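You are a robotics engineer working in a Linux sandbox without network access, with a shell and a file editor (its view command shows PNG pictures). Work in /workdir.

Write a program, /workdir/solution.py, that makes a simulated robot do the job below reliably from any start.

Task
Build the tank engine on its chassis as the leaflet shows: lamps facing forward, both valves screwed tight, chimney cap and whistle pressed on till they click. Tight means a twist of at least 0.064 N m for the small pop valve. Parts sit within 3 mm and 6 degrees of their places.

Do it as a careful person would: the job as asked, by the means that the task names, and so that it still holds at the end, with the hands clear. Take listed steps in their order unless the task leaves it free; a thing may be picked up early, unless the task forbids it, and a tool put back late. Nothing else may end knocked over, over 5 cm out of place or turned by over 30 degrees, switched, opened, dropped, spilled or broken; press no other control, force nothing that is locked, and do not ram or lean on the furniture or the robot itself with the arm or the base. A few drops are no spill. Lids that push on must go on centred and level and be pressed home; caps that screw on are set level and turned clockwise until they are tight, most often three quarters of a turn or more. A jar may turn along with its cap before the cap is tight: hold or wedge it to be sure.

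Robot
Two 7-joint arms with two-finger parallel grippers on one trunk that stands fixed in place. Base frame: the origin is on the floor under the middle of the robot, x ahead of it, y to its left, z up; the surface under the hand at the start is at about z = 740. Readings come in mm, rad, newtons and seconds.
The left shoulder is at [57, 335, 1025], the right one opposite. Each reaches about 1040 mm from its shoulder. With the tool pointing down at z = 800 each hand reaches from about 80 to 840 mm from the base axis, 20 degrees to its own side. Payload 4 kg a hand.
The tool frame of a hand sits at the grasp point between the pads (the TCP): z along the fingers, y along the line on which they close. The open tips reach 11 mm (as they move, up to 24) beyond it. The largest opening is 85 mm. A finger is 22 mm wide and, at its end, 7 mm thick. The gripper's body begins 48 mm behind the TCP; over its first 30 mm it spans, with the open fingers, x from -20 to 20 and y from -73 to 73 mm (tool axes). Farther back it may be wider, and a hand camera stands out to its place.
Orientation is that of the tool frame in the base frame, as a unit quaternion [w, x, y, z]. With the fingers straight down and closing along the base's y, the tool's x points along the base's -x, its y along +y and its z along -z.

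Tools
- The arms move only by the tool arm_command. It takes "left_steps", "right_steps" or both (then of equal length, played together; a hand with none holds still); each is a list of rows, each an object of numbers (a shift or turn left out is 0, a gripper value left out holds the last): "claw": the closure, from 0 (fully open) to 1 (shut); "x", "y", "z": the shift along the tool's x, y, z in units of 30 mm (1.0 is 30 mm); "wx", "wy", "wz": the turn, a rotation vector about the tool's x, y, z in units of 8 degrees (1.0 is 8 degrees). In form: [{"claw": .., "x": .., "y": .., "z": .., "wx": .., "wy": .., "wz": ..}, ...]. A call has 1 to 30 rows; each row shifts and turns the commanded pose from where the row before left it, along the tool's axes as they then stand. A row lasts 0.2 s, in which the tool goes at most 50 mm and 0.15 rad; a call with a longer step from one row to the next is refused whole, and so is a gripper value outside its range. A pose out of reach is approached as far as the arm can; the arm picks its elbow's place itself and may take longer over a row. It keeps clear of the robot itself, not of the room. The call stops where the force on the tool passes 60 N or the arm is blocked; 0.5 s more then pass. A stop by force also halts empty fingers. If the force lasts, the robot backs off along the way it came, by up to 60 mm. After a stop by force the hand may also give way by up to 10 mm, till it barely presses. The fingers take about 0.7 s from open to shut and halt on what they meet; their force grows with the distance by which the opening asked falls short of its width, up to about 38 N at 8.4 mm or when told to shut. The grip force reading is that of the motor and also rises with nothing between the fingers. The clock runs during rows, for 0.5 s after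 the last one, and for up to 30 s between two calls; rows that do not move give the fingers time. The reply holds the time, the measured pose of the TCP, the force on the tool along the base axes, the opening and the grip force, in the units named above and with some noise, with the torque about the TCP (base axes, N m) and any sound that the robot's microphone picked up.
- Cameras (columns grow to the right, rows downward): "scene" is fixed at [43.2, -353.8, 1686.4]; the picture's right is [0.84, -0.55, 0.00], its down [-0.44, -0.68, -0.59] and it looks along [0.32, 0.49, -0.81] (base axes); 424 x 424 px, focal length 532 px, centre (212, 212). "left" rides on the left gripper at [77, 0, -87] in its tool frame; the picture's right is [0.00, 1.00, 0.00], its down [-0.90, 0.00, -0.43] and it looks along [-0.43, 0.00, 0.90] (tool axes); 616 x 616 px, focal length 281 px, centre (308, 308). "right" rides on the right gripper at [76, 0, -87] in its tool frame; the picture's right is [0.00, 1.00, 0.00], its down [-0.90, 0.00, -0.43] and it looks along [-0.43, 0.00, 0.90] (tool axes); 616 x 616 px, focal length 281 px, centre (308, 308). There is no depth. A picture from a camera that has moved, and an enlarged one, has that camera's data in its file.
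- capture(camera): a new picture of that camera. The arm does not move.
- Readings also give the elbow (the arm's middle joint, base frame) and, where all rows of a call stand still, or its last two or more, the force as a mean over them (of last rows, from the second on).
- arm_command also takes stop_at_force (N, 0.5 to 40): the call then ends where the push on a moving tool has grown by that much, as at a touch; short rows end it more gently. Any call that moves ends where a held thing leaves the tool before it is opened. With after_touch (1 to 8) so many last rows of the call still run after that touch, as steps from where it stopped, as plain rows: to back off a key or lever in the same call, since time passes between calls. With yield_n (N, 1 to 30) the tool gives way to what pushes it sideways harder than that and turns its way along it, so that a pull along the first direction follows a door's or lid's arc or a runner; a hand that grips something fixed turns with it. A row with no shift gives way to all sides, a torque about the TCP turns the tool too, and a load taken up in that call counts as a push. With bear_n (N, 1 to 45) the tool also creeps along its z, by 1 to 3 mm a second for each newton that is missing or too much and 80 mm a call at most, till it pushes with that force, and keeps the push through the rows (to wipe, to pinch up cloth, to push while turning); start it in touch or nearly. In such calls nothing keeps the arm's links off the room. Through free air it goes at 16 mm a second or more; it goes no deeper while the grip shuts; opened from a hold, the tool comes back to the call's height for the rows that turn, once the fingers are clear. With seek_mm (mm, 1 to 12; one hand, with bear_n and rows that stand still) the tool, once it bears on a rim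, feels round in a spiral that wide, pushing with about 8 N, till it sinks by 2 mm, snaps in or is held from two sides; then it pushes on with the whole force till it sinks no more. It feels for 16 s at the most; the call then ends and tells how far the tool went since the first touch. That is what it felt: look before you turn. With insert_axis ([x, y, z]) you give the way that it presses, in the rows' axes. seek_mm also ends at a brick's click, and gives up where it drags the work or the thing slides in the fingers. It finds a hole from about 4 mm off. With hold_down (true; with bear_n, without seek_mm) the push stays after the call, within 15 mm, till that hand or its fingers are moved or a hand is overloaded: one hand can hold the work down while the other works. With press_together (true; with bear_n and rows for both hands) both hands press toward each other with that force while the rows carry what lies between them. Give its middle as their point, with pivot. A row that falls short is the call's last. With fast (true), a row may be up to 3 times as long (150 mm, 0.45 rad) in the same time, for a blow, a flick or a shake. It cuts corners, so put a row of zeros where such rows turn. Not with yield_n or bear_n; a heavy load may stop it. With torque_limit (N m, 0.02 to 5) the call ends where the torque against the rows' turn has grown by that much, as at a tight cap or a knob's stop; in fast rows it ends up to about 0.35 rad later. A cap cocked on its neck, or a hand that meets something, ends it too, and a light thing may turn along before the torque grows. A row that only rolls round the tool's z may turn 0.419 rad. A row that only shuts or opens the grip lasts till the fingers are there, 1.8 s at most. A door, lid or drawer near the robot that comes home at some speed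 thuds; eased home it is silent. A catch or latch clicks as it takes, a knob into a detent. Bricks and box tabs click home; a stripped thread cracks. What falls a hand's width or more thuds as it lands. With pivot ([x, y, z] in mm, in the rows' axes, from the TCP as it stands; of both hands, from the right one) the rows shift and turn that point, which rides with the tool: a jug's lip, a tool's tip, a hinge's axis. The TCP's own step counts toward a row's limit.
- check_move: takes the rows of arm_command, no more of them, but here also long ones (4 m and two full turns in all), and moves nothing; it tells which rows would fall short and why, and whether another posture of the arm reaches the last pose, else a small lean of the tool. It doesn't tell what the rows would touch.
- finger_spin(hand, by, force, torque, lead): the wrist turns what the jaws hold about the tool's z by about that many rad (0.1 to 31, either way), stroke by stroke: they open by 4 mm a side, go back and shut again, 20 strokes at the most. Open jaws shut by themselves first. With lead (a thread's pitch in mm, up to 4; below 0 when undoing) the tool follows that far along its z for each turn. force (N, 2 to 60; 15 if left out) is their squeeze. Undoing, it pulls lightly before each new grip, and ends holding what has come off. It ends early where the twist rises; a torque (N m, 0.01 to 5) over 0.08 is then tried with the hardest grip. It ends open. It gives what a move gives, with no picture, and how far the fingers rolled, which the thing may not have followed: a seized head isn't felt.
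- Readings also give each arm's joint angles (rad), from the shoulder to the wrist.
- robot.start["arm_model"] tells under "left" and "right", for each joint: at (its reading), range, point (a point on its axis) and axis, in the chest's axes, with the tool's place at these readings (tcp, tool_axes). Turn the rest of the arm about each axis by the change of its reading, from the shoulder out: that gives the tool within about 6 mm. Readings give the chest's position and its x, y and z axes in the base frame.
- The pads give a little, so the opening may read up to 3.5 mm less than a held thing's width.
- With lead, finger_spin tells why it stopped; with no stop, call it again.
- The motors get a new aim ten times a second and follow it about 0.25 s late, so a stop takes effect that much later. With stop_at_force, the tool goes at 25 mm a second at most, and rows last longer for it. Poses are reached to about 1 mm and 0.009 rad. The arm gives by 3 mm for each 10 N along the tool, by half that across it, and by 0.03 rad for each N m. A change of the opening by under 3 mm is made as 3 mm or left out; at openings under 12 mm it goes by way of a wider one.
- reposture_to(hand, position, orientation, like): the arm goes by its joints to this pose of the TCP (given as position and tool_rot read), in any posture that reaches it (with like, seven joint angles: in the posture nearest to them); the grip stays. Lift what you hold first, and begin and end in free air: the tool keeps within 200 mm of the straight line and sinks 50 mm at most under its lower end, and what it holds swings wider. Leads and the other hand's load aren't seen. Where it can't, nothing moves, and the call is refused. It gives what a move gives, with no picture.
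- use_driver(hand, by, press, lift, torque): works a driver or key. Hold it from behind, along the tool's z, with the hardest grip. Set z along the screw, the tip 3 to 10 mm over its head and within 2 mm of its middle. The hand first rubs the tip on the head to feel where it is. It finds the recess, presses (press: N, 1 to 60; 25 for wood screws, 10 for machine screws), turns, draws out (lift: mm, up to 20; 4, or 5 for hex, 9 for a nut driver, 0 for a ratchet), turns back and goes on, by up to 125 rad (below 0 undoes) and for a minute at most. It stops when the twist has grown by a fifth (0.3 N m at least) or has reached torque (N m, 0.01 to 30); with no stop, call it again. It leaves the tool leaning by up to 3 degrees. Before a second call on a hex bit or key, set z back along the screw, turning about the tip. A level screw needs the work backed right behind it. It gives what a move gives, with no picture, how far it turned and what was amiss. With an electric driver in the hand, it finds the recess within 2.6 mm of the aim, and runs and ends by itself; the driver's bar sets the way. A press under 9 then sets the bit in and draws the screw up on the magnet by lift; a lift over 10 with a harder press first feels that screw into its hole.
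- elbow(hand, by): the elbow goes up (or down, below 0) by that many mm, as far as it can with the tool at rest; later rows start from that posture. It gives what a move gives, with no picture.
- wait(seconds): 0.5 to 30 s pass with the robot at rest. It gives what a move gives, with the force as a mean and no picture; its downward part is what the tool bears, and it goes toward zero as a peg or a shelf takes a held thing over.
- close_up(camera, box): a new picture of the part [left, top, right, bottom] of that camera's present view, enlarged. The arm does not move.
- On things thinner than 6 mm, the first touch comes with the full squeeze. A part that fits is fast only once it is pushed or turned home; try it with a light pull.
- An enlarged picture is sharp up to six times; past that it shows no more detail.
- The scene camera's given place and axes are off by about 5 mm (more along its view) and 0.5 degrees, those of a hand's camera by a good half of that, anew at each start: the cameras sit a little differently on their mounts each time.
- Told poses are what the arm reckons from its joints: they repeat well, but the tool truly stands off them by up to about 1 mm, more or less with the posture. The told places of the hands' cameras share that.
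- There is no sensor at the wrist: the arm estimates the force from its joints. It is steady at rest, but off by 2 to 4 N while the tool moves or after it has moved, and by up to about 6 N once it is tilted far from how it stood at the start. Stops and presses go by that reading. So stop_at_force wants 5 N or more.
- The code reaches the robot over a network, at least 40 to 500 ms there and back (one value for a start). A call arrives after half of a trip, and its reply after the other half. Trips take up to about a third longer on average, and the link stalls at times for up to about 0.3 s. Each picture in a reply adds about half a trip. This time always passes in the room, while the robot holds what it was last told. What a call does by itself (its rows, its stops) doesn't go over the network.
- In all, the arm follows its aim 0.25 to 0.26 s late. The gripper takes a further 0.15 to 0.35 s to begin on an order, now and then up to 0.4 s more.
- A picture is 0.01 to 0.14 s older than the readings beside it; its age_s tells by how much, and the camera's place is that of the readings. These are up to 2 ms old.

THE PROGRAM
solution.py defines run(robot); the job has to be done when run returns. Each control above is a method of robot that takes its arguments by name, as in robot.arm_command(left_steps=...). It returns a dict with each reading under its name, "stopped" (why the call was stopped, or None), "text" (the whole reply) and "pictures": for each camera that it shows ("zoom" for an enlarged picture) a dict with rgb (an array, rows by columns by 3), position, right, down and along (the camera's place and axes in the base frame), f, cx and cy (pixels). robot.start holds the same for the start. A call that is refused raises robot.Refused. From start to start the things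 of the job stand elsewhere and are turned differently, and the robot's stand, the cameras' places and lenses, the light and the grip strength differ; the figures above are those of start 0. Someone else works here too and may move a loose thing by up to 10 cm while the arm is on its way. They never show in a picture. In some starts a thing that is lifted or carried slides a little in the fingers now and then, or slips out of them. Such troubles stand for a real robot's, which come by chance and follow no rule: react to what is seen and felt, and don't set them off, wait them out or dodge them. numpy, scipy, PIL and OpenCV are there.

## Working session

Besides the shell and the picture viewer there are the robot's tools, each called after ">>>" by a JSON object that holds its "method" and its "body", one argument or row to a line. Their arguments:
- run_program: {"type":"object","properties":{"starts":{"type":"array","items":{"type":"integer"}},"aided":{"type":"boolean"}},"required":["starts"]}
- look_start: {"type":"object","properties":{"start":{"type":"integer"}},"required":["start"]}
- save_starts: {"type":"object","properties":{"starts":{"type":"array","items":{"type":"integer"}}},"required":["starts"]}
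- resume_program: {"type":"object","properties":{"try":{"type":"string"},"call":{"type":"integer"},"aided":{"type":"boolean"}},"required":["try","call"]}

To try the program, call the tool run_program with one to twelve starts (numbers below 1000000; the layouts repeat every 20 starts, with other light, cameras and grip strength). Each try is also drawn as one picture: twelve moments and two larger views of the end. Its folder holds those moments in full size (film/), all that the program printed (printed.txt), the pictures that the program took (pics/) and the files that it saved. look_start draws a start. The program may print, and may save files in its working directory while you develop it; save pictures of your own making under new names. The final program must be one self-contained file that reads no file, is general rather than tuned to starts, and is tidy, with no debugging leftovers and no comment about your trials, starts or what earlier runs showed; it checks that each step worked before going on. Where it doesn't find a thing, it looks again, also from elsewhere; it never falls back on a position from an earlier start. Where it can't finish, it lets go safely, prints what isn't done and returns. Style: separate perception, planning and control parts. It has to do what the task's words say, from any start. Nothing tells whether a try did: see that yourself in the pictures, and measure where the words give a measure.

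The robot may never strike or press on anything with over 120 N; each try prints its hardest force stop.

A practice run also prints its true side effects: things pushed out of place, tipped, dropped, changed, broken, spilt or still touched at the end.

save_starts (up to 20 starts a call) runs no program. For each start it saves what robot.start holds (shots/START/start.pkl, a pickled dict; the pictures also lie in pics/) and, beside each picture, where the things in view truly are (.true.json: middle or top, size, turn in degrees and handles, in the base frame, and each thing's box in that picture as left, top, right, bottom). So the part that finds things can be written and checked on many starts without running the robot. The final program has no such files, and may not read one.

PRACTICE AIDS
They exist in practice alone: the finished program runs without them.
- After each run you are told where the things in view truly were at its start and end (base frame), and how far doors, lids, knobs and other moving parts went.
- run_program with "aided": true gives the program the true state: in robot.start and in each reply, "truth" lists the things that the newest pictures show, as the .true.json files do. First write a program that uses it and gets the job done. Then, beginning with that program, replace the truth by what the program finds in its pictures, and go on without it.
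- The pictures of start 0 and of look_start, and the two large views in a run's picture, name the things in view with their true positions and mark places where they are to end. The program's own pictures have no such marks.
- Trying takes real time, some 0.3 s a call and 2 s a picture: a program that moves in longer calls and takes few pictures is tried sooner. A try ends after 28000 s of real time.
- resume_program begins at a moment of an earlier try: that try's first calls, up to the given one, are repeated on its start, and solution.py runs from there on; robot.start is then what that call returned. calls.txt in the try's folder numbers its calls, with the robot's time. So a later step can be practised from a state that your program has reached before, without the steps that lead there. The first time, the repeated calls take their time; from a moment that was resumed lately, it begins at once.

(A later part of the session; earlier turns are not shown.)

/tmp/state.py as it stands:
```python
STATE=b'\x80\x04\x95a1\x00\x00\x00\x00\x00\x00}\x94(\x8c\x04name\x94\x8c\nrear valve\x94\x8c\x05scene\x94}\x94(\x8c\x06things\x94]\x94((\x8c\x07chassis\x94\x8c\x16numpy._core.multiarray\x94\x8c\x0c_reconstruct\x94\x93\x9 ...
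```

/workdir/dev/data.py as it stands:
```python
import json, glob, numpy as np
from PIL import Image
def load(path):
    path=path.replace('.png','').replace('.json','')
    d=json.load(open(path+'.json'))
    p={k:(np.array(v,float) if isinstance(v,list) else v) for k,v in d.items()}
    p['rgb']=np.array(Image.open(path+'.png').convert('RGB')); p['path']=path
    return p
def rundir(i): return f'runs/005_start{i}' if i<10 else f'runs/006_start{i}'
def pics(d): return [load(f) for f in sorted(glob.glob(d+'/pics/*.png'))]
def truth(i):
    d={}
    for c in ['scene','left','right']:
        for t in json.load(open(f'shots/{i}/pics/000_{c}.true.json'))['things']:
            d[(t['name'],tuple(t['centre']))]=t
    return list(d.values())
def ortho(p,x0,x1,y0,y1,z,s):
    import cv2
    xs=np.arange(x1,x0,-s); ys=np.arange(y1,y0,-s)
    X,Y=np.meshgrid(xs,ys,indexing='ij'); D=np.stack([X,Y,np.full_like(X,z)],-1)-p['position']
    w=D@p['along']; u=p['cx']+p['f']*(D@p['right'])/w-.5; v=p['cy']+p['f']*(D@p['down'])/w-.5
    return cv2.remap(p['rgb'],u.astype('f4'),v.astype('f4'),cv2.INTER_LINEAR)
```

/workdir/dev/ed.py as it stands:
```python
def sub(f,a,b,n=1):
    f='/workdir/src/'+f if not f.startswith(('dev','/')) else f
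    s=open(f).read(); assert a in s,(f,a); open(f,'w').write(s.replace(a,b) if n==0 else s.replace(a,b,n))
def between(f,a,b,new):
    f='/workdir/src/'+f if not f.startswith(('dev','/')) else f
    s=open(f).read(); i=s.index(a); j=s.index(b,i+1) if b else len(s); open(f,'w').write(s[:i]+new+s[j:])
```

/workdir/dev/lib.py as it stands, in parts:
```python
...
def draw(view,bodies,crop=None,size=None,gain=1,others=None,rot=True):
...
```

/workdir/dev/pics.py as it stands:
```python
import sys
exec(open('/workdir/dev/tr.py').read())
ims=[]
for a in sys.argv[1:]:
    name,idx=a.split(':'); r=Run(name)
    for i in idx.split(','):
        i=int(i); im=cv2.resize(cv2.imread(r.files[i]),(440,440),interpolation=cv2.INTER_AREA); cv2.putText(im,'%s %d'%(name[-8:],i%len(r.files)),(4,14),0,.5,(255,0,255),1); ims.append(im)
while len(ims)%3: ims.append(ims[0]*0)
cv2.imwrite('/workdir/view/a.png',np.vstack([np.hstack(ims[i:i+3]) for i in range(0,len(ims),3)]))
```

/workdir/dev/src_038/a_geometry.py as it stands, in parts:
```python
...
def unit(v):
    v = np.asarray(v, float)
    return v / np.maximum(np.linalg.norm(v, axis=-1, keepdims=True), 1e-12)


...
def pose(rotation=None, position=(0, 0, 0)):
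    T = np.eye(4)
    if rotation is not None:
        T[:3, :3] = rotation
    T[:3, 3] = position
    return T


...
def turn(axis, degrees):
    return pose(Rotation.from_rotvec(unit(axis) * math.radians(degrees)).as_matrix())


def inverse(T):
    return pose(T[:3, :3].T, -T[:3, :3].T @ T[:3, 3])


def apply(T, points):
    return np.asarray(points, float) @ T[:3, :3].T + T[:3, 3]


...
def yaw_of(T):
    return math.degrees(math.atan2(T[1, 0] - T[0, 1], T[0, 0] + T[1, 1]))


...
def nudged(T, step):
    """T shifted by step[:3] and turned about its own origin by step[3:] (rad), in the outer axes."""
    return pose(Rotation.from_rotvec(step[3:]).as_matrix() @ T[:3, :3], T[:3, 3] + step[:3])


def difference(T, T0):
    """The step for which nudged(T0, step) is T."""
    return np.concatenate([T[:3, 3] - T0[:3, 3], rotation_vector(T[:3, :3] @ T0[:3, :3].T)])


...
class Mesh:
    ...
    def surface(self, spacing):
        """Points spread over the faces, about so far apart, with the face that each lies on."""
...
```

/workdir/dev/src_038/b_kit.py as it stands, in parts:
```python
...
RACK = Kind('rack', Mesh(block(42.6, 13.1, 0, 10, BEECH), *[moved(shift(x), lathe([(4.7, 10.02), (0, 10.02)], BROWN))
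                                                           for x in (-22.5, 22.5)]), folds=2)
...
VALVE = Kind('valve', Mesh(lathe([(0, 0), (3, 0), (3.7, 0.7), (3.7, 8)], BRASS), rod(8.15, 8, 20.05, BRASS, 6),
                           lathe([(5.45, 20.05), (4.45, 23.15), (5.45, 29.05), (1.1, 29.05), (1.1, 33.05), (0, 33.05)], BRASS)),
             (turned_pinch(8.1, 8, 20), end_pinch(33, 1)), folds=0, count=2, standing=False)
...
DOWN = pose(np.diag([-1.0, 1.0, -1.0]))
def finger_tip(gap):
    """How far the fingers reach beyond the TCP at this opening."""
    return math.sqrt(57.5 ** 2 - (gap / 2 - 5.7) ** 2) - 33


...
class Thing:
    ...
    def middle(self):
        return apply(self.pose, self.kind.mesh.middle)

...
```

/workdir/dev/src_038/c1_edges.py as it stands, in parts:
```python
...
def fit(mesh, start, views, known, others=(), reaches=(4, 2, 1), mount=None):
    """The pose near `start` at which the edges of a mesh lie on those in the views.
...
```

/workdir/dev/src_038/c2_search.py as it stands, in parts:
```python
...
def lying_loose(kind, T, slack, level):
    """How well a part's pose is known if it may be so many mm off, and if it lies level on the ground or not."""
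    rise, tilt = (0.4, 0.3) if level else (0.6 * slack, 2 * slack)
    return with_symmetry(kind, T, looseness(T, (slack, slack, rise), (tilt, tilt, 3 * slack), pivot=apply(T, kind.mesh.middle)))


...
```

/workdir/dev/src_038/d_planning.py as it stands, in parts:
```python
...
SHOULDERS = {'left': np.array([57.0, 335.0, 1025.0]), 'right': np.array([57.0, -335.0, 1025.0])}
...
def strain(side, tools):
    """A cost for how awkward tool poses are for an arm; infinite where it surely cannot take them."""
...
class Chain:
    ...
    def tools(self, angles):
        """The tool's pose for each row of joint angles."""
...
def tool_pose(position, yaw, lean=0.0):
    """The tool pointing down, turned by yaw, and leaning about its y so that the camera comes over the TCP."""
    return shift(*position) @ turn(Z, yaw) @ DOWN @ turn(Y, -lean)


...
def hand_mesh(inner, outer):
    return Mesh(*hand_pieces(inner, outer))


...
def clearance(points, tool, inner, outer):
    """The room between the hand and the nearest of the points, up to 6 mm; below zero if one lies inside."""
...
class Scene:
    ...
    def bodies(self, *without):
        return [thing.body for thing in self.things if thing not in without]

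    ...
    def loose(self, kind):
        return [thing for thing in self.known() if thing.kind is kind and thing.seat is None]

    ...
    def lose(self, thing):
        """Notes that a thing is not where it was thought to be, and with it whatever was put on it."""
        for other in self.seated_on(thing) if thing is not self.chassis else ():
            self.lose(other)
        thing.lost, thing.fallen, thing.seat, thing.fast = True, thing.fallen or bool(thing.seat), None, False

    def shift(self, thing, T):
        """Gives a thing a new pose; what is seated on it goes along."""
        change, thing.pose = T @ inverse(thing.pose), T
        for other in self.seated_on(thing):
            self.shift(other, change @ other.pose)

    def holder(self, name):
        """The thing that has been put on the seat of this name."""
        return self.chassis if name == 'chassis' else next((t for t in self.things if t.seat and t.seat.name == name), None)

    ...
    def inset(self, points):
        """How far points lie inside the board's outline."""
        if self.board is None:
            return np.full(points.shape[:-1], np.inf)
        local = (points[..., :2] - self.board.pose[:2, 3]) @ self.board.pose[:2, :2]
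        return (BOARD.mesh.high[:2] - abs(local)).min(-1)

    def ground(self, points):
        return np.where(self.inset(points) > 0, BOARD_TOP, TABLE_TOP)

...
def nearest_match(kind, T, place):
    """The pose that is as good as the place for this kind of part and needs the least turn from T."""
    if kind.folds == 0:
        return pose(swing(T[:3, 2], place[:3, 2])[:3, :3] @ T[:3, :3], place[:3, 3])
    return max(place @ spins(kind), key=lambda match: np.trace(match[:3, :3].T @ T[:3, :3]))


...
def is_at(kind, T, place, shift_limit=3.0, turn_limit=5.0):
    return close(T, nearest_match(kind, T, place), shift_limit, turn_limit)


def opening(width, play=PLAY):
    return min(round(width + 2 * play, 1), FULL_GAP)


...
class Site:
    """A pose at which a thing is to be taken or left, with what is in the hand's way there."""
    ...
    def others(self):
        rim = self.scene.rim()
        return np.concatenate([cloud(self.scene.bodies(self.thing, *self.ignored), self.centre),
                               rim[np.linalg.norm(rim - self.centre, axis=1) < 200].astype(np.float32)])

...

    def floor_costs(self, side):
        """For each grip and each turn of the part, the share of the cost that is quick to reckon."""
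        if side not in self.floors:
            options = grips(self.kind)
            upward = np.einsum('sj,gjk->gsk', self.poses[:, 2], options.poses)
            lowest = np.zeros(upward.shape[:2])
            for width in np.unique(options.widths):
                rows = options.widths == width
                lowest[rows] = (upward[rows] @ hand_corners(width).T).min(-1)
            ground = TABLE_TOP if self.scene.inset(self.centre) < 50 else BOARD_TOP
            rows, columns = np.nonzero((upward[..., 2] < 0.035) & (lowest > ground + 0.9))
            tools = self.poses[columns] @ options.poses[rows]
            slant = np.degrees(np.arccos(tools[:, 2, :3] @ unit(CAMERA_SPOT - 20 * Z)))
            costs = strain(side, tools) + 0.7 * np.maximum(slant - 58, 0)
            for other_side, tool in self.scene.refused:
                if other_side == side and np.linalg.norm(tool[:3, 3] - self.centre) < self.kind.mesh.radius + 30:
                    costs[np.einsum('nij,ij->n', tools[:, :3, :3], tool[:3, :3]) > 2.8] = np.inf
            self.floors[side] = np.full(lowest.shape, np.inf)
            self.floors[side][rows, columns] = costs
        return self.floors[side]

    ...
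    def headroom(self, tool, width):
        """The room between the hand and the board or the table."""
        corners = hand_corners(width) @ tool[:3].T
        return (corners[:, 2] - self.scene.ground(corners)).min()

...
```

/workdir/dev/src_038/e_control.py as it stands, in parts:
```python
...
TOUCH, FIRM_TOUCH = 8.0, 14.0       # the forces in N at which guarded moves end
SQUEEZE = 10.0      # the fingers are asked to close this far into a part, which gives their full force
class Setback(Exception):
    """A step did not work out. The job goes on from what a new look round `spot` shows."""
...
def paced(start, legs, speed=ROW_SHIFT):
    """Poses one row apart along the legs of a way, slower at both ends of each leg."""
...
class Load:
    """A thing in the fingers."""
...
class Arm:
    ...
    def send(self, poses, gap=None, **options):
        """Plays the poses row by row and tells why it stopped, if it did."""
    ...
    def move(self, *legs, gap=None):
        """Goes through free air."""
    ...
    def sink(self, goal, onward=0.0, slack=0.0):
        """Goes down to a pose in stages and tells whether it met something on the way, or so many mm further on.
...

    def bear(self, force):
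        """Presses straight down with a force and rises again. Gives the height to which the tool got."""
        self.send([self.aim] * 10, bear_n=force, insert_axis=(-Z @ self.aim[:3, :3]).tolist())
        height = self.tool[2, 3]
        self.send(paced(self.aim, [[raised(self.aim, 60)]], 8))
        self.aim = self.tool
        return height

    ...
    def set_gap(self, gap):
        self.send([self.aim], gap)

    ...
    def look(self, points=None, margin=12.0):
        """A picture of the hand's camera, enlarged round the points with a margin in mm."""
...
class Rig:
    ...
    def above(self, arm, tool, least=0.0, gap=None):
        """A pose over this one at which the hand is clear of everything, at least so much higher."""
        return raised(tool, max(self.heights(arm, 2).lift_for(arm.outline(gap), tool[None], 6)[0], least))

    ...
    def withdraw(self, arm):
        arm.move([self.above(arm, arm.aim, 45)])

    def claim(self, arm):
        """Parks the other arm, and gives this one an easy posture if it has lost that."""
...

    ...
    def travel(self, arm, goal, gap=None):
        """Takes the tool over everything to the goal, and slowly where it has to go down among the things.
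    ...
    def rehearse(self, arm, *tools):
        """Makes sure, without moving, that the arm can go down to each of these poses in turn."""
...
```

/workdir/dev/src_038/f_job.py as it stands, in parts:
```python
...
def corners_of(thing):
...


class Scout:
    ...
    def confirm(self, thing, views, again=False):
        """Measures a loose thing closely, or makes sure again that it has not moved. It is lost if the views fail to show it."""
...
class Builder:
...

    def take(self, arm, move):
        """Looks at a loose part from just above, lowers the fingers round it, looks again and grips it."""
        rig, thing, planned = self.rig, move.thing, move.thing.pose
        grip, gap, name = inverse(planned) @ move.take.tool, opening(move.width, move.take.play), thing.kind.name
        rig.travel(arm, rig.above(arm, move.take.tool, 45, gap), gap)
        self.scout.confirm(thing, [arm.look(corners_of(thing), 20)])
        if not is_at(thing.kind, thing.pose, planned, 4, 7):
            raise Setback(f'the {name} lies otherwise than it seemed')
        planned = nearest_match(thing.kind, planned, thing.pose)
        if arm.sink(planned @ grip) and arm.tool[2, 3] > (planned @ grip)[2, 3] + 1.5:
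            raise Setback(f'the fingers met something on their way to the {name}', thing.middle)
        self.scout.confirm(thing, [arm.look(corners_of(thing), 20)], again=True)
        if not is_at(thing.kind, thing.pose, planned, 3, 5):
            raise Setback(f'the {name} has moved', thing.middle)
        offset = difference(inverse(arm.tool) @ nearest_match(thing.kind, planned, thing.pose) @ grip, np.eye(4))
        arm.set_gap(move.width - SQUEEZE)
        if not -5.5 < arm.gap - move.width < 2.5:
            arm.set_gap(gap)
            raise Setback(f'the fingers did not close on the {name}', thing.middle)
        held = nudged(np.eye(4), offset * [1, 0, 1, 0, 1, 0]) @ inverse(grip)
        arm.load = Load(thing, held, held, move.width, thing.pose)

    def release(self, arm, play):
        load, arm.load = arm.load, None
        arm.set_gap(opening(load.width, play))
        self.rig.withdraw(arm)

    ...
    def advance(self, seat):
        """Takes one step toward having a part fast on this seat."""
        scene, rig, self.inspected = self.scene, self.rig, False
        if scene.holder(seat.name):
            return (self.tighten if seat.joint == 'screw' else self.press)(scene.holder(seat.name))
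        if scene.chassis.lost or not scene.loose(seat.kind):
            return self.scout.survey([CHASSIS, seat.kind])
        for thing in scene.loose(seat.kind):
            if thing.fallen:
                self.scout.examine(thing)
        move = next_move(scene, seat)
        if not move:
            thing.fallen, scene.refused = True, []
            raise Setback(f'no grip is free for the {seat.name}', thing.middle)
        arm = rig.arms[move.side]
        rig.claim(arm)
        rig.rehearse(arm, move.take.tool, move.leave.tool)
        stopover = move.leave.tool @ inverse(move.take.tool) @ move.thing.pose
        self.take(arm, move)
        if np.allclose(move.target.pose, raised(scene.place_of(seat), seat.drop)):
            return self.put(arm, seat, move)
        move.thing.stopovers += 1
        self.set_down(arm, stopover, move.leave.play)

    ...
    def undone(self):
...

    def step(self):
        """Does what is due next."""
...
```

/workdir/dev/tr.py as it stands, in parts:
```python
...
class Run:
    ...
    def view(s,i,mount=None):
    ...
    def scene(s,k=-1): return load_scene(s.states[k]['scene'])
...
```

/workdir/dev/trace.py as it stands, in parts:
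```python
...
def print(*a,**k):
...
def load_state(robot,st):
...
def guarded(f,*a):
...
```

View /workdir/view/a.png

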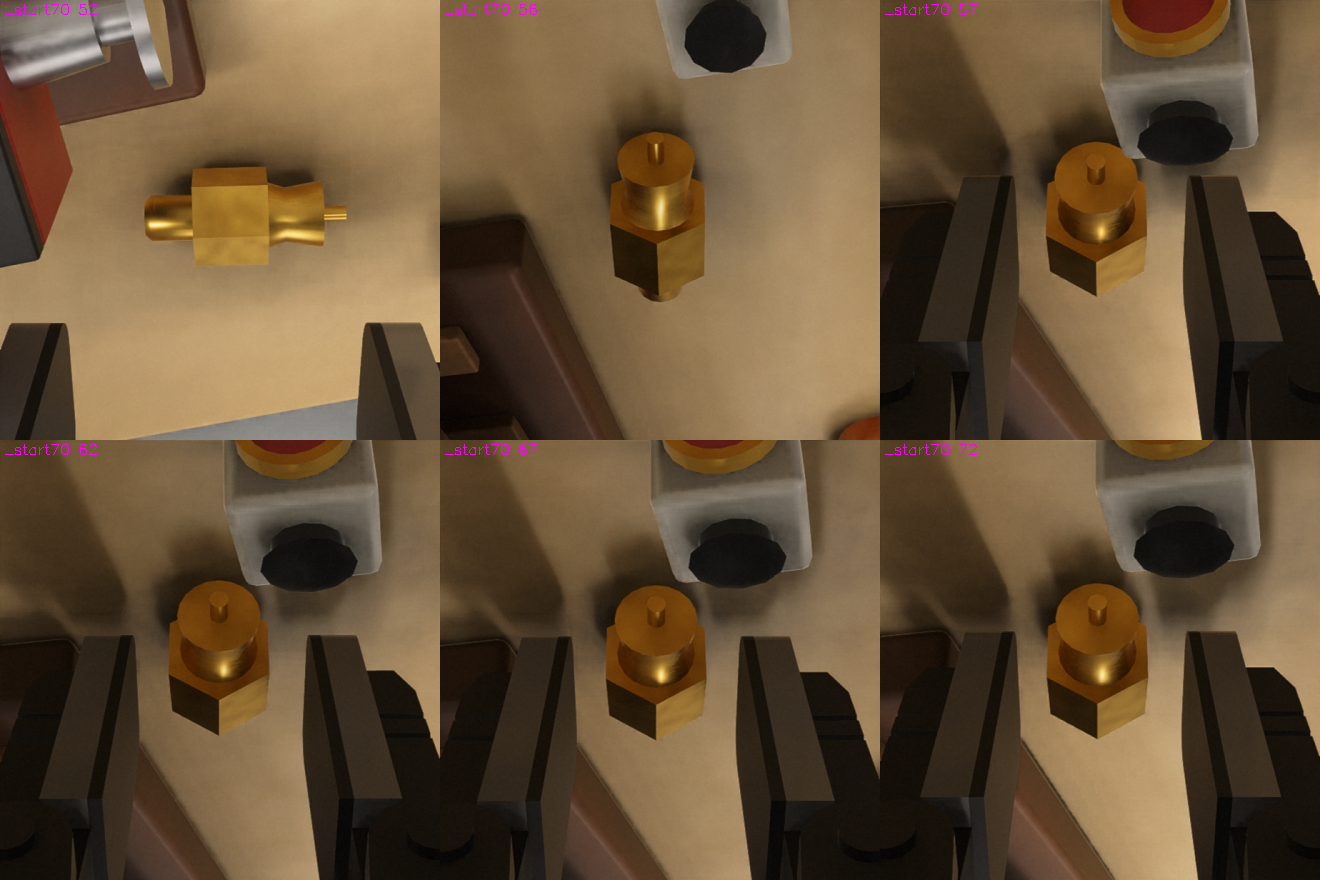

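```bash
cd /workdir; cat > /tmp/a.py <<'EOF'
exec(open('/workdir/dev/tr.py').read())
r=Run('038_start64')
for k in (6,7,8,9):
    s=r.scene(k); print(k,[(t.kind.name,t.pose[:3,3].round(1),round(yaw_of(t.pose),1)) for t in s.things if t.kind in(RACK,) or t.kind is VALVE and not t.seat])
s=r.scene(6); rack=[t for t in s.things if t.kind is RACK][0]
ims=[]
for i in (52,53,57,58):
    v=r.view(i)
    f=fit(RACK.mesh,rack.pose,[v],lying_loose(RACK,rack.pose,1.5,True),s.bodies(rack),(3,2,1))
    print(i,difference(f.pose,rack.pose).round(2),f.support,f.shown)
    ims.append(draw(v,[(RACK.mesh,rack.pose)],crop=None,size=500) if 0 else None)
EOF
python /tmp/a.py; grep -n "def draw" -A22 dev/lib.py; grep -n "plan valve" runs/028_start24/trace.txt runs/022_start4/trace.txt
```

```text
6 [('rack', array([610.2,  46.2, 748.6]), -90.3), ('valve', array([576.3,  46. , 755.8]), -65.4)]
7 [('rack', array([610.2,  46.2, 748.6]), -90.3), ('valve', array([576.6,  46.7, 756.1]), -65.7)]
8 [('rack', array([610.2,  46.2, 748.6]), -90.3), ('valve', array([578.6,  44.6, 756.1]), -66.2)]
9 [('rack', array([610.2,  46.2, 748.6]), -90.3), ('valve', array([578.6,  44.6, 756.1]), -66.2)]
52 [-0.25  0.65 -0.48  0.   -0.   -0.  ] 0.6125463888442455 547
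53 [-0.34  0.5  -0.56  0.   -0.   -0.  ] 0.6578212213847033 572
57 [-0.69  0.95 -0.43  0.   -0.   -0.  ] 0.655047814014183 557
58 [-0.5   0.72 -0.48  0.   -0.   -0.  ] 0.6597482336835991 592
6:def draw(view,bodies,crop=None,size=None,gain=1,others=None,rot=True):
7-    im=view.rgb.copy(); P=[]
8-    for i,(m,T) in enumerate(bodies):
9-        e=expected_edges(view,m,T,[b for j,b in enumerate(bodies) if j!=i] if others is None else others,count=400); P.append(e.pixels)
10-    P=np.concatenate(P+[np.zeros((0,2))]); size=size or im.shape[0]
11-    if crop and len(P): c=(P.min(0)+P.max(0))/2; h=(P.max(0)-P.min(0)).max()*.5*crop
12-    else: c=view.size/2; h=view.size[0]/2
13-    s=size/(2*h); M=np.array([[s,0,size/2-s*(c[0]-.5)-.5],[0,s,size/2-s*(c[1]-.5)-.5]])
14-    im=cv2.warpAffine(im,M,(size,size),flags=cv2.INTER_CUBIC if s>=1 else cv2.INTER_AREA)
15-    if gain!=1: im=(255*(im/255.)**(1/gain)).astype('u1')
16-    for q in (P-c)*s+size/2:
17-        if 0<=q[0]<size and 0<=q[1]<size: im[int(q[1]),int(q[0])]=(255,0,255)
18-    return im[::-1,::-1].copy() if rot else im
19-CAM=pose(np.array([[0,1,0],[-.903,0,-.43],[-.43,0,.903]]).T,(76.5,0,-87))
20-def hviews(d,last=None,gap=85.):
21-    out=[]; cams={}
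22-    for p in pics(d)[:last]:
23-        t=p['path'].split('_')[-1]
24-        if t!='zoom': cams[t]=p['position']
25-        hand=min(cams,key=lambda c:np.linalg.norm(cams[c]-p['position']))
26-        if hand=='scene': continue
27-        v=View(p); v.blockers=[(finger_mesh(gap),v.told@inverse(CAM))]; v.hand=hand; v.zoom=t=='zoom'; v.path=p['path']; out.append(v)
28-    return out
runs/028_start24/trace.txt:179:  plan valve right cost 71 w 16.2 take[29 p4.0 yaw -172 lean 60] leave[12 p4.0 yaw -0 lean 30] tip [-5.1 -0.0 11.9] to [467 243 917] 4.0s
runs/028_start24/trace.txt:249:  plan valve right cost 69 w 33.0 take[27 p2.5 yaw -156 lean 0] leave[1 p4.0 yaw -90 lean 0] tip [3.5 -9.0 16.5] to [502 -62 756] 7.5s
runs/028_start24/trace.txt:272:  plan valve right cost 57 w 16.2 take[2 p4.0 yaw -180 lean 1] leave[42 p4.0 yaw -165 lean 90] tip [4.5 -0.0 19.6] to [467 203 917] 1.1s
runs/022_start4/trace.txt:218:  plan valve right cost 55 w 16.2 take[5 p4.0 yaw 8 lean 15] leave[23 p4.0 yaw -165 lean 75] tip [2.8 0.0 19.0] to [465 243 917] 2.4s
runs/022_start4/trace.txt:291:  plan valve right cost 68 w 33.0 take[27 p2.5 yaw -156 lean 0] leave[1 p4.0 yaw -90 lean 0] tip [3.5 -9.0 16.5] to [502 -62 756] 7.5s
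runs/022_start4/trace.txt:323:  plan valve right cost 52 w 16.2 take[3 p4.0 yaw -180 lean 1] leave[43 p4.0 yaw -165 lean 90] tip [6.0 0.0 19.6] to [465 203 917] 1.3s
```

```bash
cd /workdir; cat >> src/d_planning.py <<'EOF'


Push = namedtuple('Push', 'worth thing side start way')


def ways_out(site, skin):
    """The level shifts that give a thing more room without running it into anything or off its ground, each with its worth."""
    scene, lengths, found = site.scene, np.arange(0, 51, 5), []
    walls = cKDTree(site.others[site.others[:, 2] > skin[:, 2].min() + 2])
    for heading in range(0, 360, 15):
        ways = lengths[:, None] * apply(turn(Z, heading), X)
        gaps, ends = walls.query(skin + ways[:, None], distance_upper_bound=20)[0], site.centre + ways
        touches, rooms = (gaps < 1.5).sum(1), np.minimum(gaps.min(1), 20)
        free = (touches <= touches[0] + 2) & (scene.ground(ends) == scene.ground(site.centre)) \
            & (scene.inset(ends) > min(scene.inset(site.centre), 30) - 20)
        worths = np.where(np.minimum.accumulate(free), rooms - rooms[0] - 0.1 * lengths, 0)
        found += [(worths.max(), ways[worths.argmax()])] * int(worths.max() > 3)
    return found


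def best_push(scene, thing):
    """The best push with the shut fingertips that gets a thing out of a tight spot, or None."""
    site, mesh, pushes = Site(scene, thing, thing.pose), thing.kind.mesh, []
    skin = apply(thing.pose, mesh.surface(3.0 if mesh.radius < 35 else 6.0)[0])
    tips = hand_mesh(0, 0).surface(4.0)[0]
    tips, height = tips[tips[:, 2] > finger_tip(0) - np.ptp(skin[:, 2])], skin[:, 2].min() + 2.5 + finger_tip(0)
    for worth, way in ways_out(site, skin):
        ahead = unit(way)
        for angle, aside in itertools.product((0, 90, 180, 270), (-6, -3, 0, 3, 6)):
            tool = tool_pose([*site.centre[:2], height] + aside * np.cross(Z, ahead), math.degrees(math.atan2(way[1], way[0])) + angle)
            start = shift(*ahead * ((skin @ ahead).min() - (apply(tool, tips) @ ahead).max() - 3)) @ tool
            path = [shift(*share * (way + 5 * ahead)) @ start for share in np.linspace(0, 1, 6)]
            room = min(min(clearance(site.others, T, 0, 0), 2 * site.headroom(T, 0)) for T in path)
            for side in SHOULDERS if room > 1.5 else ():
                cost = 0.3 * abs(aside) + 0.2 * strain(side, start)
                pushes.append(Push(worth + 2 * min(room, 4) - cost, thing, side, start, way + 5 * ahead))
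    return max((push for push in pushes if np.isfinite(push.worth)), key=lambda push: push.worth, default=None)
EOF
cat > /tmp/a.py <<'EOF'
exec(open('/workdir/dev/tr.py').read())
import time
r=Run('038_start64')
for k in (6,7,8,9,12):
    s=r.scene(k); t=s.loose(VALVE)[0]; t0=time.time(); p=best_push(s,t)
    print(k,t.middle.round(),p and (round(float(p.worth),1),p.side,p.start[:3,3].round(1),round(yaw_of(p.start@DOWN)),p.way.round()),time.time()-t0)
s=r.scene(0)
for t in s.things:
    if t.kind.pinches:
        t0=time.time(); p=best_push(s,t); print(t.kind.name,t.middle.round(),p and (round(float(p.worth),1),p.side,p.start[:3,3].round(1),round(yaw_of(p.start@DOWN)),p.way.round()),round(time.time()-t0,1))
EOF
python /tmp/a.py; cat dev/rs.py
```

```text
6 [583.  31. 756.] (9.2, 'right', array([587. ,  -6.3, 774.4]), -165, array([-14.,  53.,   0.])) 3.6113462448120117
7 [583.  32. 756.] None 1.3487143516540527
8 [585.  29. 756.] (7.6, 'left', array([582.2,  66.3, 774.7]), 180, array([ -0., -50.,   0.])) 1.6874816417694092
9 [585.  29. 756.] (13.2, 'left', array([582.2,  66.3, 774.7]), 180, array([ -0., -55.,   0.])) 1.5621042251586914
12 [587.  26. 756.] (15.0, 'left', array([583.7,  63.2, 774.4]), 180, array([ -0., -55.,   0.])) 1.5975112915039062
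cab [625. 391. 792.] None 0.4
boiler [576. 223. 795.] None 0.6
bunker [620. 525. 774.] None 0.2
roof [ 579. -198.  763.] None 0.0
smokebox [536. -76. 792.] None 0.3
side tank [417. 499. 772.] None 0.2
side tank [477. 499. 772.] None 0.3
coal [542. 511. 759.] None 0.2
dome cover [635. -53. 764.] None 0.3
chimney [601. -99. 767.] None 0.4
sandbox [ 415. -101.  760.] None 0.1
sandbox [388. -52. 760.] None 0.1
chimney cap [323. 159. 746.] None 1.1
lamp [558.   2. 761.] None 0.1
lamp [363.  45. 761.] None 0.1
valve [365. 108. 756.] None 0.1
valve [583.  31. 756.] (9.2, 'right', array([587. ,  -6.3, 774.4]), -165, array([-14.,  53.,   0.])) 1.3
whistle [344.  -5. 755.] None 0.1
filler lid [363. 529. 754.] None 0.1
filler lid [363. 474. 755.] None 0.1
# rs.py RUN k exp.py : build with the state k of a run embedded
import sys,glob,pickle,subprocess
d=sorted(glob.glob('/workdir/runs/%s*'%sys.argv[1]))[0]; st=pickle.load(open(d+'/trace.pkl','rb'))['states'][int(sys.argv[2])]
open('/tmp/state.py','w').write('STATE=%r\n'%pickle.dumps(st))
subprocess.run(['python','dev/build.py','dev/trace.py','/tmp/state.py']+sys.argv[3:]); print(d,st['name'],'call',st['calls'])
```

```bash
cd /workdir; cat > /tmp/e3.py <<'EOF'
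exec(open('/workdir/dev/ed.py').read())
between('f_job.py','    def take(self','    def release(self','''    def approach(self, arm, thing, tool, gap):
        """Looks at a loose part from just above and lowers the fingers to a pose by it. Gives the part's pose as seen, the planned way round."""
        planned, name = thing.pose, thing.kind.name
        self.rig.travel(arm, self.rig.above(arm, tool, 45, gap), gap)
        self.scout.confirm(thing, [arm.look(corners_of(thing), 20)])
        if not is_at(thing.kind, thing.pose, planned, 4, 7):
            raise Setback(f'the {name} lies otherwise than it seemed')
        seen = nearest_match(thing.kind, planned, thing.pose)
        goal = seen @ inverse(planned) @ tool
        if arm.sink(goal) and arm.tool[2, 3] > goal[2, 3] + 1.5:
            self.scene.refused.append((arm.side, goal))
            raise Setback(f'the fingers met something on their way to the {name}', thing.middle)
        return seen

    def take(self, arm, move):
        """Lowers the fingers round a loose part, makes sure that it is still there, and grips it."""
        thing, name = move.thing, move.thing.kind.name
        grip, gap = inverse(thing.pose) @ move.take.tool, opening(move.width, move.take.play)
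        planned = self.approach(arm, thing, move.take.tool, gap)
        self.scout.confirm(thing, [arm.look(corners_of(thing), 20)], again=True)
        if not is_at(thing.kind, thing.pose, planned, 3, 5):
            raise Setback(f'the {name} has moved', thing.middle)
        offset = difference(inverse(arm.tool) @ nearest_match(thing.kind, planned, thing.pose) @ grip, np.eye(4))
        arm.set_gap(move.width - SQUEEZE)
        if not -5.5 < arm.gap - move.width < 2.5:
            arm.set_gap(gap)
            self.scene.refused.append((arm.side, planned @ grip))
            raise Setback(f'the fingers did not close on the {name}', thing.middle)
        held = nudged(np.eye(4), offset * [1, 0, 1, 0, 1, 0]) @ inverse(grip)
        arm.load = Load(thing, held, held, move.width, thing.pose)

    def dislodge(self, things):
        """Pushes one of these parts, for which no grip is free, out of its tight spot. Either way it is to be looked at anew."""
        push = max(filter(None, (best_push(self.scene, thing) for thing in things)), key=lambda push: push.worth, default=None)
        if not push:
            things[0].fallen, self.scene.refused = True, []
            raise Setback(f'no grip is free for the {things[0].kind.name}', things[0].middle)
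        arm, thing = self.rig.arms[push.side], push.thing
        self.rig.claim(arm)
        self.approach(arm, thing, push.start, 0)
        thing.pose, self.scene.refused = shift(*arm.nudge(push.way)) @ thing.pose, []
        self.scene.lose(thing)
        self.scout.unsure.append(thing.middle)
        self.rig.withdraw(arm)

''')
sub('f_job.py','''            thing.fallen, scene.refused = True, []
            raise Setback(f'no grip is free for the {seat.name}', thing.middle)
''','''            return self.dislodge(scene.loose(seat.kind))
''')
sub('e_control.py','''    def bear(self''','''    def nudge(self, way):
        """Pushes slowly along a level way until it meets firm resistance, backs off a little, and tells how far it got."""
        start = self.tool[:3, 3]
        self.send(paced(self.aim, [[shift(*way) @ self.aim]], 3), stop_at_force=FIRM_TOUCH)
        self.move([shift(*-4 * unit(way)) @ self.aim])
        return (self.tool[:3, 3] - start) * [1, 1, 0]

    def bear(self''')
sub('d_planning.py',"    return max((push for push in pushes if np.isfinite(push.worth))","    return max((push for push in pushes if np.isfinite(push.worth))")
sub('d_planning.py',"cost = 0.3 * abs(aside) + 0.2 * strain(side, start)","cost = 0.3 * abs(aside) + 0.2 * strain(side, start) + np.where(scene.is_refused(side, start), np.inf, 0)") if 0 else None
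EOF
python /tmp/e3.py; grep -n "refused" src/*.py
```

```text
src/d_planning.py:157:        self.refused = []       # (side, tool pose) that turned out to be out of reach or of no use
src/d_planning.py:419:            for other_side, tool in self.scene.refused:
src/e_control.py:67:            raise Setback(f'{control} was refused: {refusal}') from None
src/e_control.py:347:            self.scene.refused.append((arm.side, goal))
src/e_control.py:360:                self.scene.refused.append((arm.side, tool))
src/f_job.py:263:            self.scene.refused.append((arm.side, goal))
src/f_job.py:279:            self.scene.refused.append((arm.side, planned @ grip))
src/f_job.py:288:            things[0].fallen, self.scene.refused = True, []
src/f_job.py:293:        thing.pose, self.scene.refused = shift(*arm.nudge(push.way)) @ thing.pose, []
src/f_job.py:363:        self.scene.refused.append((arm.side, goal))
```

```bash
cd /workdir; cat > /tmp/e4.py <<'EOF'
exec(open('/workdir/dev/ed.py').read())
sub('d_planning.py','''            costs = strain(side, tools) + 0.7 * np.maximum(slant - 58, 0)
            for other_side, tool in self.scene.refused:
                if other_side == side and np.linalg.norm(tool[:3, 3] - self.centre) < self.kind.mesh.radius + 30:
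                    costs[np.einsum('nij,ij->n', tools[:, :3, :3], tool[:3, :3]) > 2.8] = np.inf
            self.floors[side] = np.full(lowest.shape, np.inf)
            self.floors[side][rows, columns] = costs
''','''            self.floors[side] = np.full(lowest.shape, np.inf)
            self.floors[side][rows, columns] = self.strain(side, tools) + 0.7 * np.maximum(slant - 58, 0)
''')
sub('d_planning.py','''    def floor_costs(self''','''    def strain(self, side, tools):
        """How awkward tool poses are for an arm; infinitely so if they are turned much like one that has failed here."""
        failed = [tool[:3, :3] for other, tool in self.scene.refused
                  if other == side and np.linalg.norm(tool[:3, 3] - self.centre) < self.kind.mesh.radius + 35]
        alike = np.einsum('nij,mij->nm', tools[:, :3, :3], np.reshape(failed, (-1, 3, 3))) > 2.8
        return np.where(alike.any(1), np.inf, strain(side, tools))

    def floor_costs(self''')
sub('d_planning.py',"0.2 * strain(side, start)","0.2 * site.strain(side, start[None])[0]")
sub('f_job.py','''        self.rig.claim(arm)
        self.approach(''','''        self.rig.claim(arm)
        self.rig.rehearse(arm, push.start)
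        self.approach(''')
sub('f_job.py','''"""Looks at a loose part from just above and lowers the fingers to a pose by it. Gives the part's pose as seen, the planned way round."""''','''"""Looks at a loose part from just above and lowers the fingers to a pose by it. Gives its pose, the planned way round."""''')
sub('d_planning.py','''        ahead = unit(way)
        for angle, aside in itertools.product((0, 90, 180, 270), (-6, -3, 0, 3, 6)):
            tool = tool_pose([*site.centre[:2], height] + aside * np.cross(Z, ahead), math.degrees(math.atan2(way[1], way[0])) + angle)
''','''        ahead, heading = unit(way), math.degrees(math.atan2(way[1], way[0]))
        for angle, aside in itertools.product((0, 90, 180, 270), (-6, -3, 0, 3, 6)):
            tool = tool_pose([*site.centre[:2], height] + aside * np.cross(Z, ahead), heading + angle)
''')
EOF
python /tmp/e4.py; python /tmp/a.py | head -5; cat > /tmp/expv.py <<'EOF'
def go(b):
    seat=b.undone()[0]
    for _ in range(7):
        if b.scene.holder(seat.name): break
        try: b.step()
        except Setback as e:
            print(f'{e}'); b.scout.unsure+=[] if e.spot is None else [e.spot]
    print('The engine: at',b.undone()[0].name)
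def run(robot):
    st=pickle.loads(STATE); b=load_state(robot,st); PICS[0]=0; guarded(go,b)
EOF
python dev/rs.py 038_start64 9 /tmp/expv.py
```

```text
6 [583.  31. 756.] (9.2, 'right', array([587. ,  -6.3, 774.4]), -165, array([-14.,  53.,   0.])) 3.920841932296753
7 [583.  32. 756.] None 1.3809082508087158
8 [585.  29. 756.] (7.6, 'left', array([582.2,  66.3, 774.7]), 180, array([ -0., -50.,   0.])) 1.8211982250213623
9 [585.  29. 756.] (13.2, 'left', array([582.2,  66.3, 774.7]), 180, array([ -0., -55.,   0.])) 1.6363821029663086
12 [587.  26. 756.] (15.0, 'left', array([583.7,  63.2, 774.4]), 180, array([ -0., -55.,   0.])) 1.576470136642456
/workdir/runs/038_start64 front valve call 313
```

>>> {"method": "resume_program", "body": {
  "try": "038_start64",
  "call": 313
}}

```text
start 64: the program ran to its end; ended at 925 s after 71 calls; force stops 0; side effects: none; picture: runs/039_start64/film.png
truly, at the start (base frame, mm): engine chassis middle [465.0, 200.0, 789.0], turned -90.0 degrees; side tank middle [418.0, 500.0, 772.0], turned -90.0 degrees; filler lid middle [364.0, 530.0, 755.0], turned -90.0 degrees; small sandbox middle [388.0, -51.0, 759.0], turned -145.0 degrees; engine headlamp middle [363.0, 47.0, 758.0], turned -93.0 degrees; side tank middle [478.0, 500.0, 772.0], turned -90.0 degrees; filler lid middle [364.0, 475.0, 755.0], turned -90.0 degrees; small sandbox middle [415.0, -100.0, 759.0], turned -90.0 degrees; engine headlamp middle [558.0, 2.0, 758.0], turned 97.0 degrees; smokebox middle [538.0, -79.0, 792.0], turned 108.0 degrees; engine boiler middle [576.0, 223.0, 795.0], turned -89.0 degrees; chimney middle [601.0, -98.0, 767.0], turned -114.0 degrees; brass dome cover middle [635.0, -52.0, 763.0], turned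 124.0 degrees; coal bunker middle [620.0, 525.0, 774.0], turned 0.0 degrees; coal load middle [542.0, 512.0, 758.0], turned 0.0 degrees; engine cab middle [625.0, 391.0, 793.0], turned 103.0 degrees
truly, at the end (base frame, mm): engine chassis middle [465.0, 200.0, 789.0], turned -90.0 degrees; side tank middle [423.0, 201.0, 845.0], turned -90.0 degrees; filler lid middle [364.0, 530.0, 755.0], turned -90.0 degrees; small sandbox middle [388.0, -51.0, 759.0], turned -145.0 degrees; engine headlamp middle [363.0, 47.0, 758.0], turned -93.0 degrees; side tank middle [507.0, 200.0, 845.0], turned -90.0 degrees; filler lid middle [364.0, 475.0, 755.0], turned -90.0 degrees; small sandbox middle [415.0, -100.0, 759.0], turned -90.0 degrees; engine headlamp middle [600.0, 166.0, 758.0], turned 136.0 degrees; smokebox middle [465.0, 75.0, 865.0], turned -90.0 degrees; engine boiler middle [466.0, 181.0, 868.0], turned -90.0 degrees; chimney middle [601.0, -98.0, 767.0], turned -114.0 degrees; brass dome cover middle [635.0, -52.0, 763.0], turned 124.0 degrees; coal bunker middle [620.0, 525.0, 774.0], turned 0.0 degrees; coal load middle [542.0, 512.0, 758.0], turned 0.0 degrees; engine cab middle [625.0, 391.0, 793.0], turned 103.0 degrees
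#384 The engine: at front valve
```

```bash
cd /workdir; grep -v "^  fit.*\(scrutiny\|tilted\)" runs/039_start64/trace.txt | cut -c1-190 | head -90; python dev/pics.py 039_start64:0,1,2,3,4,5
```

```text
== [0] front valve  call 313
   #316 arm_ l n8  t791 [582.4 66.9 819.4] F [-0 -0 2] q[0.6 0.9 0.3 1.3 -0.3 1.0 -0.3] g 0.0 31.5  
  fine valve s0.43 g0.61 m0.73
  read valve [580.3 41.5 756.0] yaw -66 tilt 90 s0.92 g0.89 m1.36 
  fit[0] confirm valve [0] at [580.3 41.5 756.0] d [-0.0 -0.0 -0.0] [-0.0 -0.0 -0.1] sup 0.89 n618 
   #318 arm_ l n1  t794 [584.0 63.5 819.8] F [-1 0 2] q g 0.0 31.2  
   #319 arm_ l n8 stop=8.0 t796 [583.8 63.9 788.3] F [-1 0 2] q g 0.0 31.2  
   #320 arm_ l n2 stop=8.0 t798 [584.2 63.0 780.9] F [-1 0 2] q g 0.0 31.7  
   #321 arm_ l n2 stop=8.0 t799 [584.0 63.8 774.0] F [-1 -0 2] q g 0.0 30.9  
   #322 arm_ l n19 stop=14.0 t804 [583.3 7.4 774.6] F [0 1 2] q g 0.0 31.2  
   #323 arm_ l n1  t806 [584.1 12.0 775.0] F [-0 -0 1] q g 0.0 31.4  
   #324 arm_ l n3  t807 [584.1 12.3 819.9] F [-1 -1 -2] q g 0.0 31.6  
   #326 arm_ l n3  t809 [583.2 12.0 877.7] F [-0 0 0] q g 0.0 31.5  
   #327 arm_ l n14  t813 [606.7 136.4 965.3] F [-1 -2 1] q[0.0 0.7 -0.2 1.2 -0.3 1.2 1.6] g 85.1 0.2  
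   #330 arm_ l n7  t817 [498.6 110.6 965.3] F [-1 -1 1] q[0.2 0.3 -0.1 1.8 -0.3 0.7 0.9] g 85.1 0.1  
   #333 arm_ l n15  t822 [351.9 653.7 1080.2] F [-0 -2 -0] q[-0.5 0.3 0.5 1.4 -0.2 1.5 1.0] g 85.1 0.1  
   #335 arm_ r n13  t827 [624.9 -182.4 963.6] F [-0 -0 -2] q[0.1 0.8 0.1 1.1 -0.5 1.4 1.9] g 85.1 0.1  
  READ valve [593.2 -14.9 754.5] yaw -27 up [-1.00 0.00 0.00] s0.58 g0.87 M1.00 
find[0] views [1, 3] of 1 NOT [] leads [] 3s
== [1] front valve  call 336
  plan valve left cost 35 w 33.0 take[8 p4.0 yaw 63 lean 0] leave[0 p4.0 yaw 135 lean 0] tip [3.5 6.0 16.5] to [522 -62 756] 3.9s
   #338 arm_ r n13  t841 [336.4 -553.7 1077.8] F [1 1 -2] q[-0.2 0.1 0.5 1.7 -0.1 1.4 2.1] g 85.1 0.0  
   #342 arm_ l n20  t848 [594.8 -9.9 820.1] F [-1 -1 3] q[0.5 1.0 -0.2 1.0 0.2 1.1 1.4] g 41.2 0.0  
   #343 arm_ l n1 stop=8.0 t849 [594.9 -9.8 818.1] F [-1 -1 2] q g 41.2 0.0  
  fine valve s0.93 g0.99 m1.43
  read valve [578.3 -7.5 756.0] yaw -27 tilt 90 s0.93 g0.99 m1.43 
  fit[20] confirm valve [4] at [578.3 -7.5 756.0] d [0.0 -0.0 -0.0] [-0.0 -0.0 0.1] sup 0.90 n635 
   #345 arm_ l n1  t851 [594.9 -9.9 818.5] F [-1 -0 2] q g 41.2 0.0  
   #346 arm_ l n8 stop=8.0 t854 [595.2 -10.0 789.4] F [-2 -2 1] q g 41.2 0.1  
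   #347 arm_ l n2 stop=8.0 t855 [596.3 -10.0 782.4] F [-1 -1 1] q g 41.2 0.1  
   #348 arm_ l n2 stop=8.0 t856 [595.4 -9.0 776.1] F [-1 -1 1] q g 41.2 0.1  
  fine valve s0.91 g0.97 m1.40
  fit[21] confirm valve [5] at [578.1 -7.9 756.1] d [0.0 -0.0 -0.0] [-0.0 0.0 0.1] sup 0.88 n630 
   #350 arm_ l n1  t860 [595.5 -9.0 776.3] F [-1 -1 1] q g 30.0 30.9  
   #352 arm_ l n17  t865 [516.8 -57.2 817.3] F [-1 -1 3] q[0.8 0.9 0.1 1.2 -0.1 1.0 0.2] g 30.0 31.2  
   #353 arm_ l n6 stop=8.0 t867 [516.9 -57.5 791.1] F [0 -1 2] q g 30.0 30.5  
  fit[22] fitted valve [6] at [510.6 -73.0 771.1] d [0.5 1.0 0.1] [-0.1 0.2 0.5] sup 0.88 n363 
   #355 arm_ l n1  t869 [516.4 -58.9 791.3] F [0 -2 1] q g 30.0 31.0  
   #356 arm_ l n2 stop=8.0 t870 [516.8 -59.2 785.8] F [-0 -1 2] q g 30.0 30.9  
   #357 arm_ l n2 stop=8.0 t872 [517.3 -57.6 779.8] F [-1 -1 2] q g 30.0 30.9  
   #358 arm_ l n5 stop=8.0 t874 [516.5 -58.1 776.4] F [-1 -0 3] q g 30.0 31.1 row 5: TOUCH 
   #359 arm_ l n1  t876 [516.6 -58.2 776.4] F [-1 -1 2] q g 40.9 0.0  
   #360 arm_ l n3  t877 [516.2 -58.0 821.0] F [-1 -1 -0] q g 40.9 0.1  
== [2] front valve  call 360
  plan valve right cost 52 w 16.2 take[4 p4.0 yaw -135 lean 0] leave[43 p4.0 yaw -165 lean 90] tip [6.0 -0.0 19.6] to [464 202 917] 1.4s
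   #362 arm_ l n22  t885 [350.7 654.1 1079.8] F [-0 -2 1] q[-0.3 0.3 0.8 1.4 -0.2 1.5 0.6] g 40.9 0.0  
   #366 arm_ r n16  t891 [525.3 -58.0 819.3] F [-1 -1 0] q[0.6 0.8 0.2 1.5 -0.2 0.9 0.4] g 23.5 0.1  
  fine valve s0.91 g0.94 m1.38
  read valve [509.1 -73.1 756.0] yaw 44 tilt 90 s0.91 g0.94 m1.38 
  fit[23] confirm valve [7] at [509.0 -73.1 756.0] d [-0.0 -0.0 -0.0] [-0.0 0.0 -0.0] sup 0.87 n646 
   #368 arm_ r n1  t894 [524.4 -58.4 819.5] F [-1 -1 -1] q g 23.5 0.0  
   #369 arm_ r n8 stop=8.0 t896 [524.2 -58.0 788.8] F [-1 1 -1] q g 23.5 0.0  
   #370 arm_ r n3 stop=8.0 t898 [524.5 -57.7 779.9] F [-1 -0 0] q g 23.5 0.1  
   #371 arm_ r n2 stop=8.0 t899 [524.2 -57.6 773.6] F [1 0 0] q g 23.5 0.1  
  fine valve s0.93 g0.79 m1.32
  fit[24] confirm valve [8] at [509.3 -73.0 755.9] d [-0.0 -0.0 -0.1] [0.0 -0.0 -0.0] sup 0.89 n638 
   #373 arm_ r n1  t902 [524.4 -57.5 774.0] F [1 0 0] q g 16.0 35.4  
   #375 arm_ r n19  t911 [448.3 199.3 957.4] F [1 0 -5] q[1.0 1.1 -0.5 1.8 2.2 1.8 -2.6] g 16.0 35.7  
  fit[25] fitted valve [9] at [464.6 202.9 938.1] d [0.3 0.6 0.0] [0.3 -1.3 0.0] sup 0.82 n461 
  fit[26] seen_place boiler [9] at [464.3 180.8 822.0] d [-0.0 1.1 -0.0] [0.0 0.0 -0.0] sup 0.63 n55 
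   #377 arm_ r n1  t914 [447.8 199.3 956.9] F [1 1 -3] q g 16.0 35.1  
   #378 arm_ r n5 stop=8.0 t916 [447.8 199.8 940.1] F [-0 2 -4] q g 16.0 35.4  
   #379 arm_ r n2 stop=8.0 t917 [447.9 199.8 931.9] F [1 2 -3] q g 16.0 35.5  
   #380 arm_ r n2 stop=8.0 t918 [449.0 200.0 927.1] F [1 1 -3] q g 16.0 34.9  
   #381 arm_ r n9 stop=8.0 t921 [447.8 199.5 920.8] F [2 2 -3] q g 16.0 35.2 row 8: TOUCH 
**   PUT front valve [-0.6 -0.3  5.1]
   #382 arm_ r n1  t923 [448.6 199.9 920.8] F [0 2 -3] q g 24.4 0.1  
   #383 arm_ r n3  t924 [448.8 199.6 965.5] F [-0 0 -4] q g 24.4 0.0  
  fit[28] measure valve [10] at [464.6 204.1 900.1] d [-0.0 0.1 2.2] [0.5 -0.3 2.2] sup 0.92 n550 
  fit[29] measure valve [10] at [464.5 204.2 900.2] d [-0.2 0.2 2.3] [0.7 0.0 -26.9] sup 0.91 n606 
  pres astray valve 1.26
** The engine: at front valve
cpu 46
```

View /workdir/view/a.png

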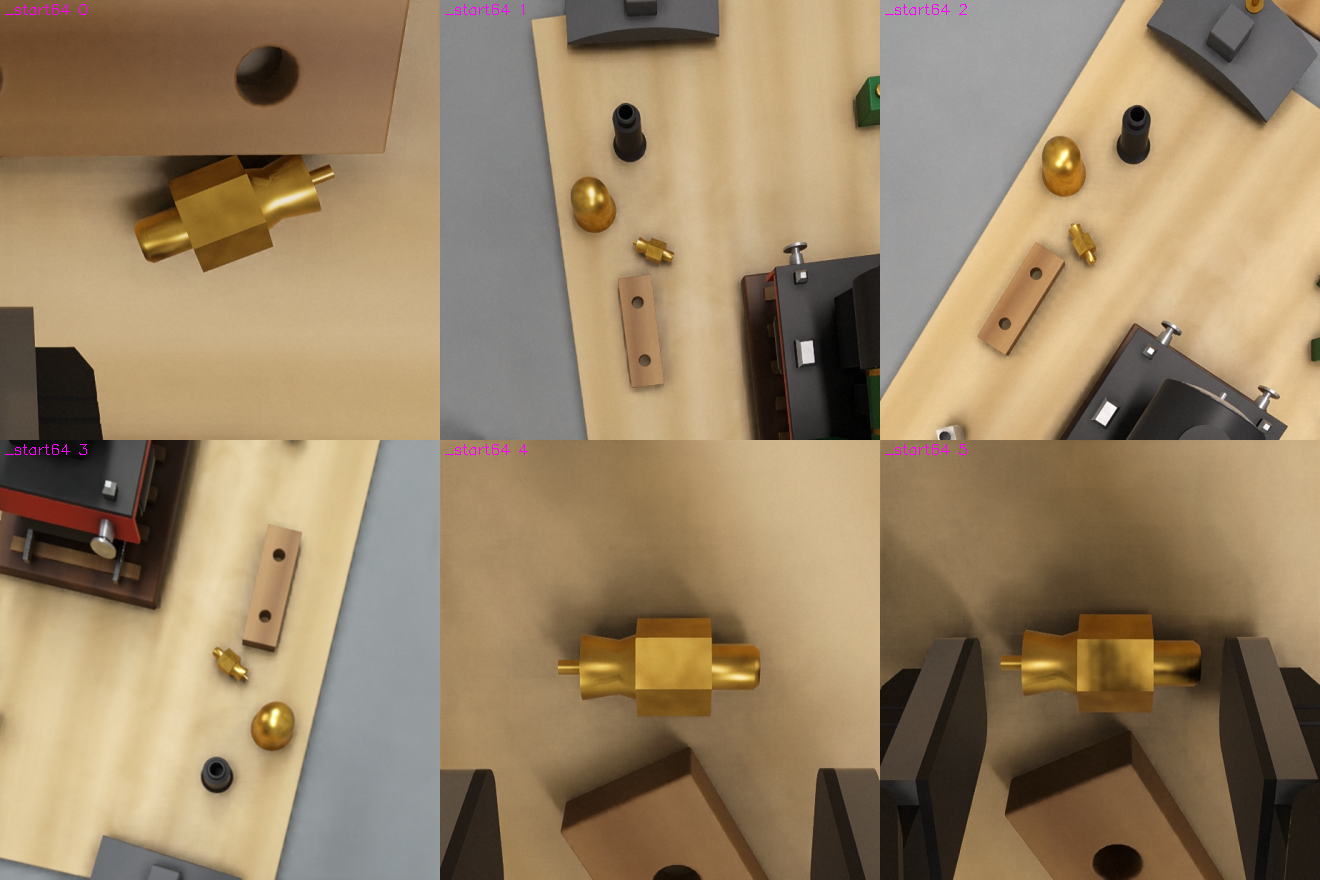

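```bash
cd /workdir; cat dev/endpics.py; python dev/endpics.py 038_start57 038_start72 038_start70 038_start58
```

```text
exec(open('/workdir/dev/tr.py').read())
ims=[]
for name in sys.argv[1:]:
    d=sorted(glob.glob('/workdir/runs/%s'%name))[0]
    fs=sorted(glob.glob(d+'/pics/*.png'),key=lambda f:int(os.path.basename(f).split('_')[0]))[-6:]
    row=[cv2.resize(load(fs[i])['rgb'][::-1,::-1,:3].copy(),(330,330),interpolation=cv2.INTER_AREA) for i in (0,4)]
    im=np.hstack(row); cv2.putText(im,name,(5,16),0,.55,(255,0,255),2); ims.append(im)
while len(ims)%2: ims.append(ims[0]*0)
cv2.imwrite('/workdir/view/a.png',np.vstack([np.hstack(ims[i:i+2]) for i in range(0,len(ims),2)])[...,::-1])
```

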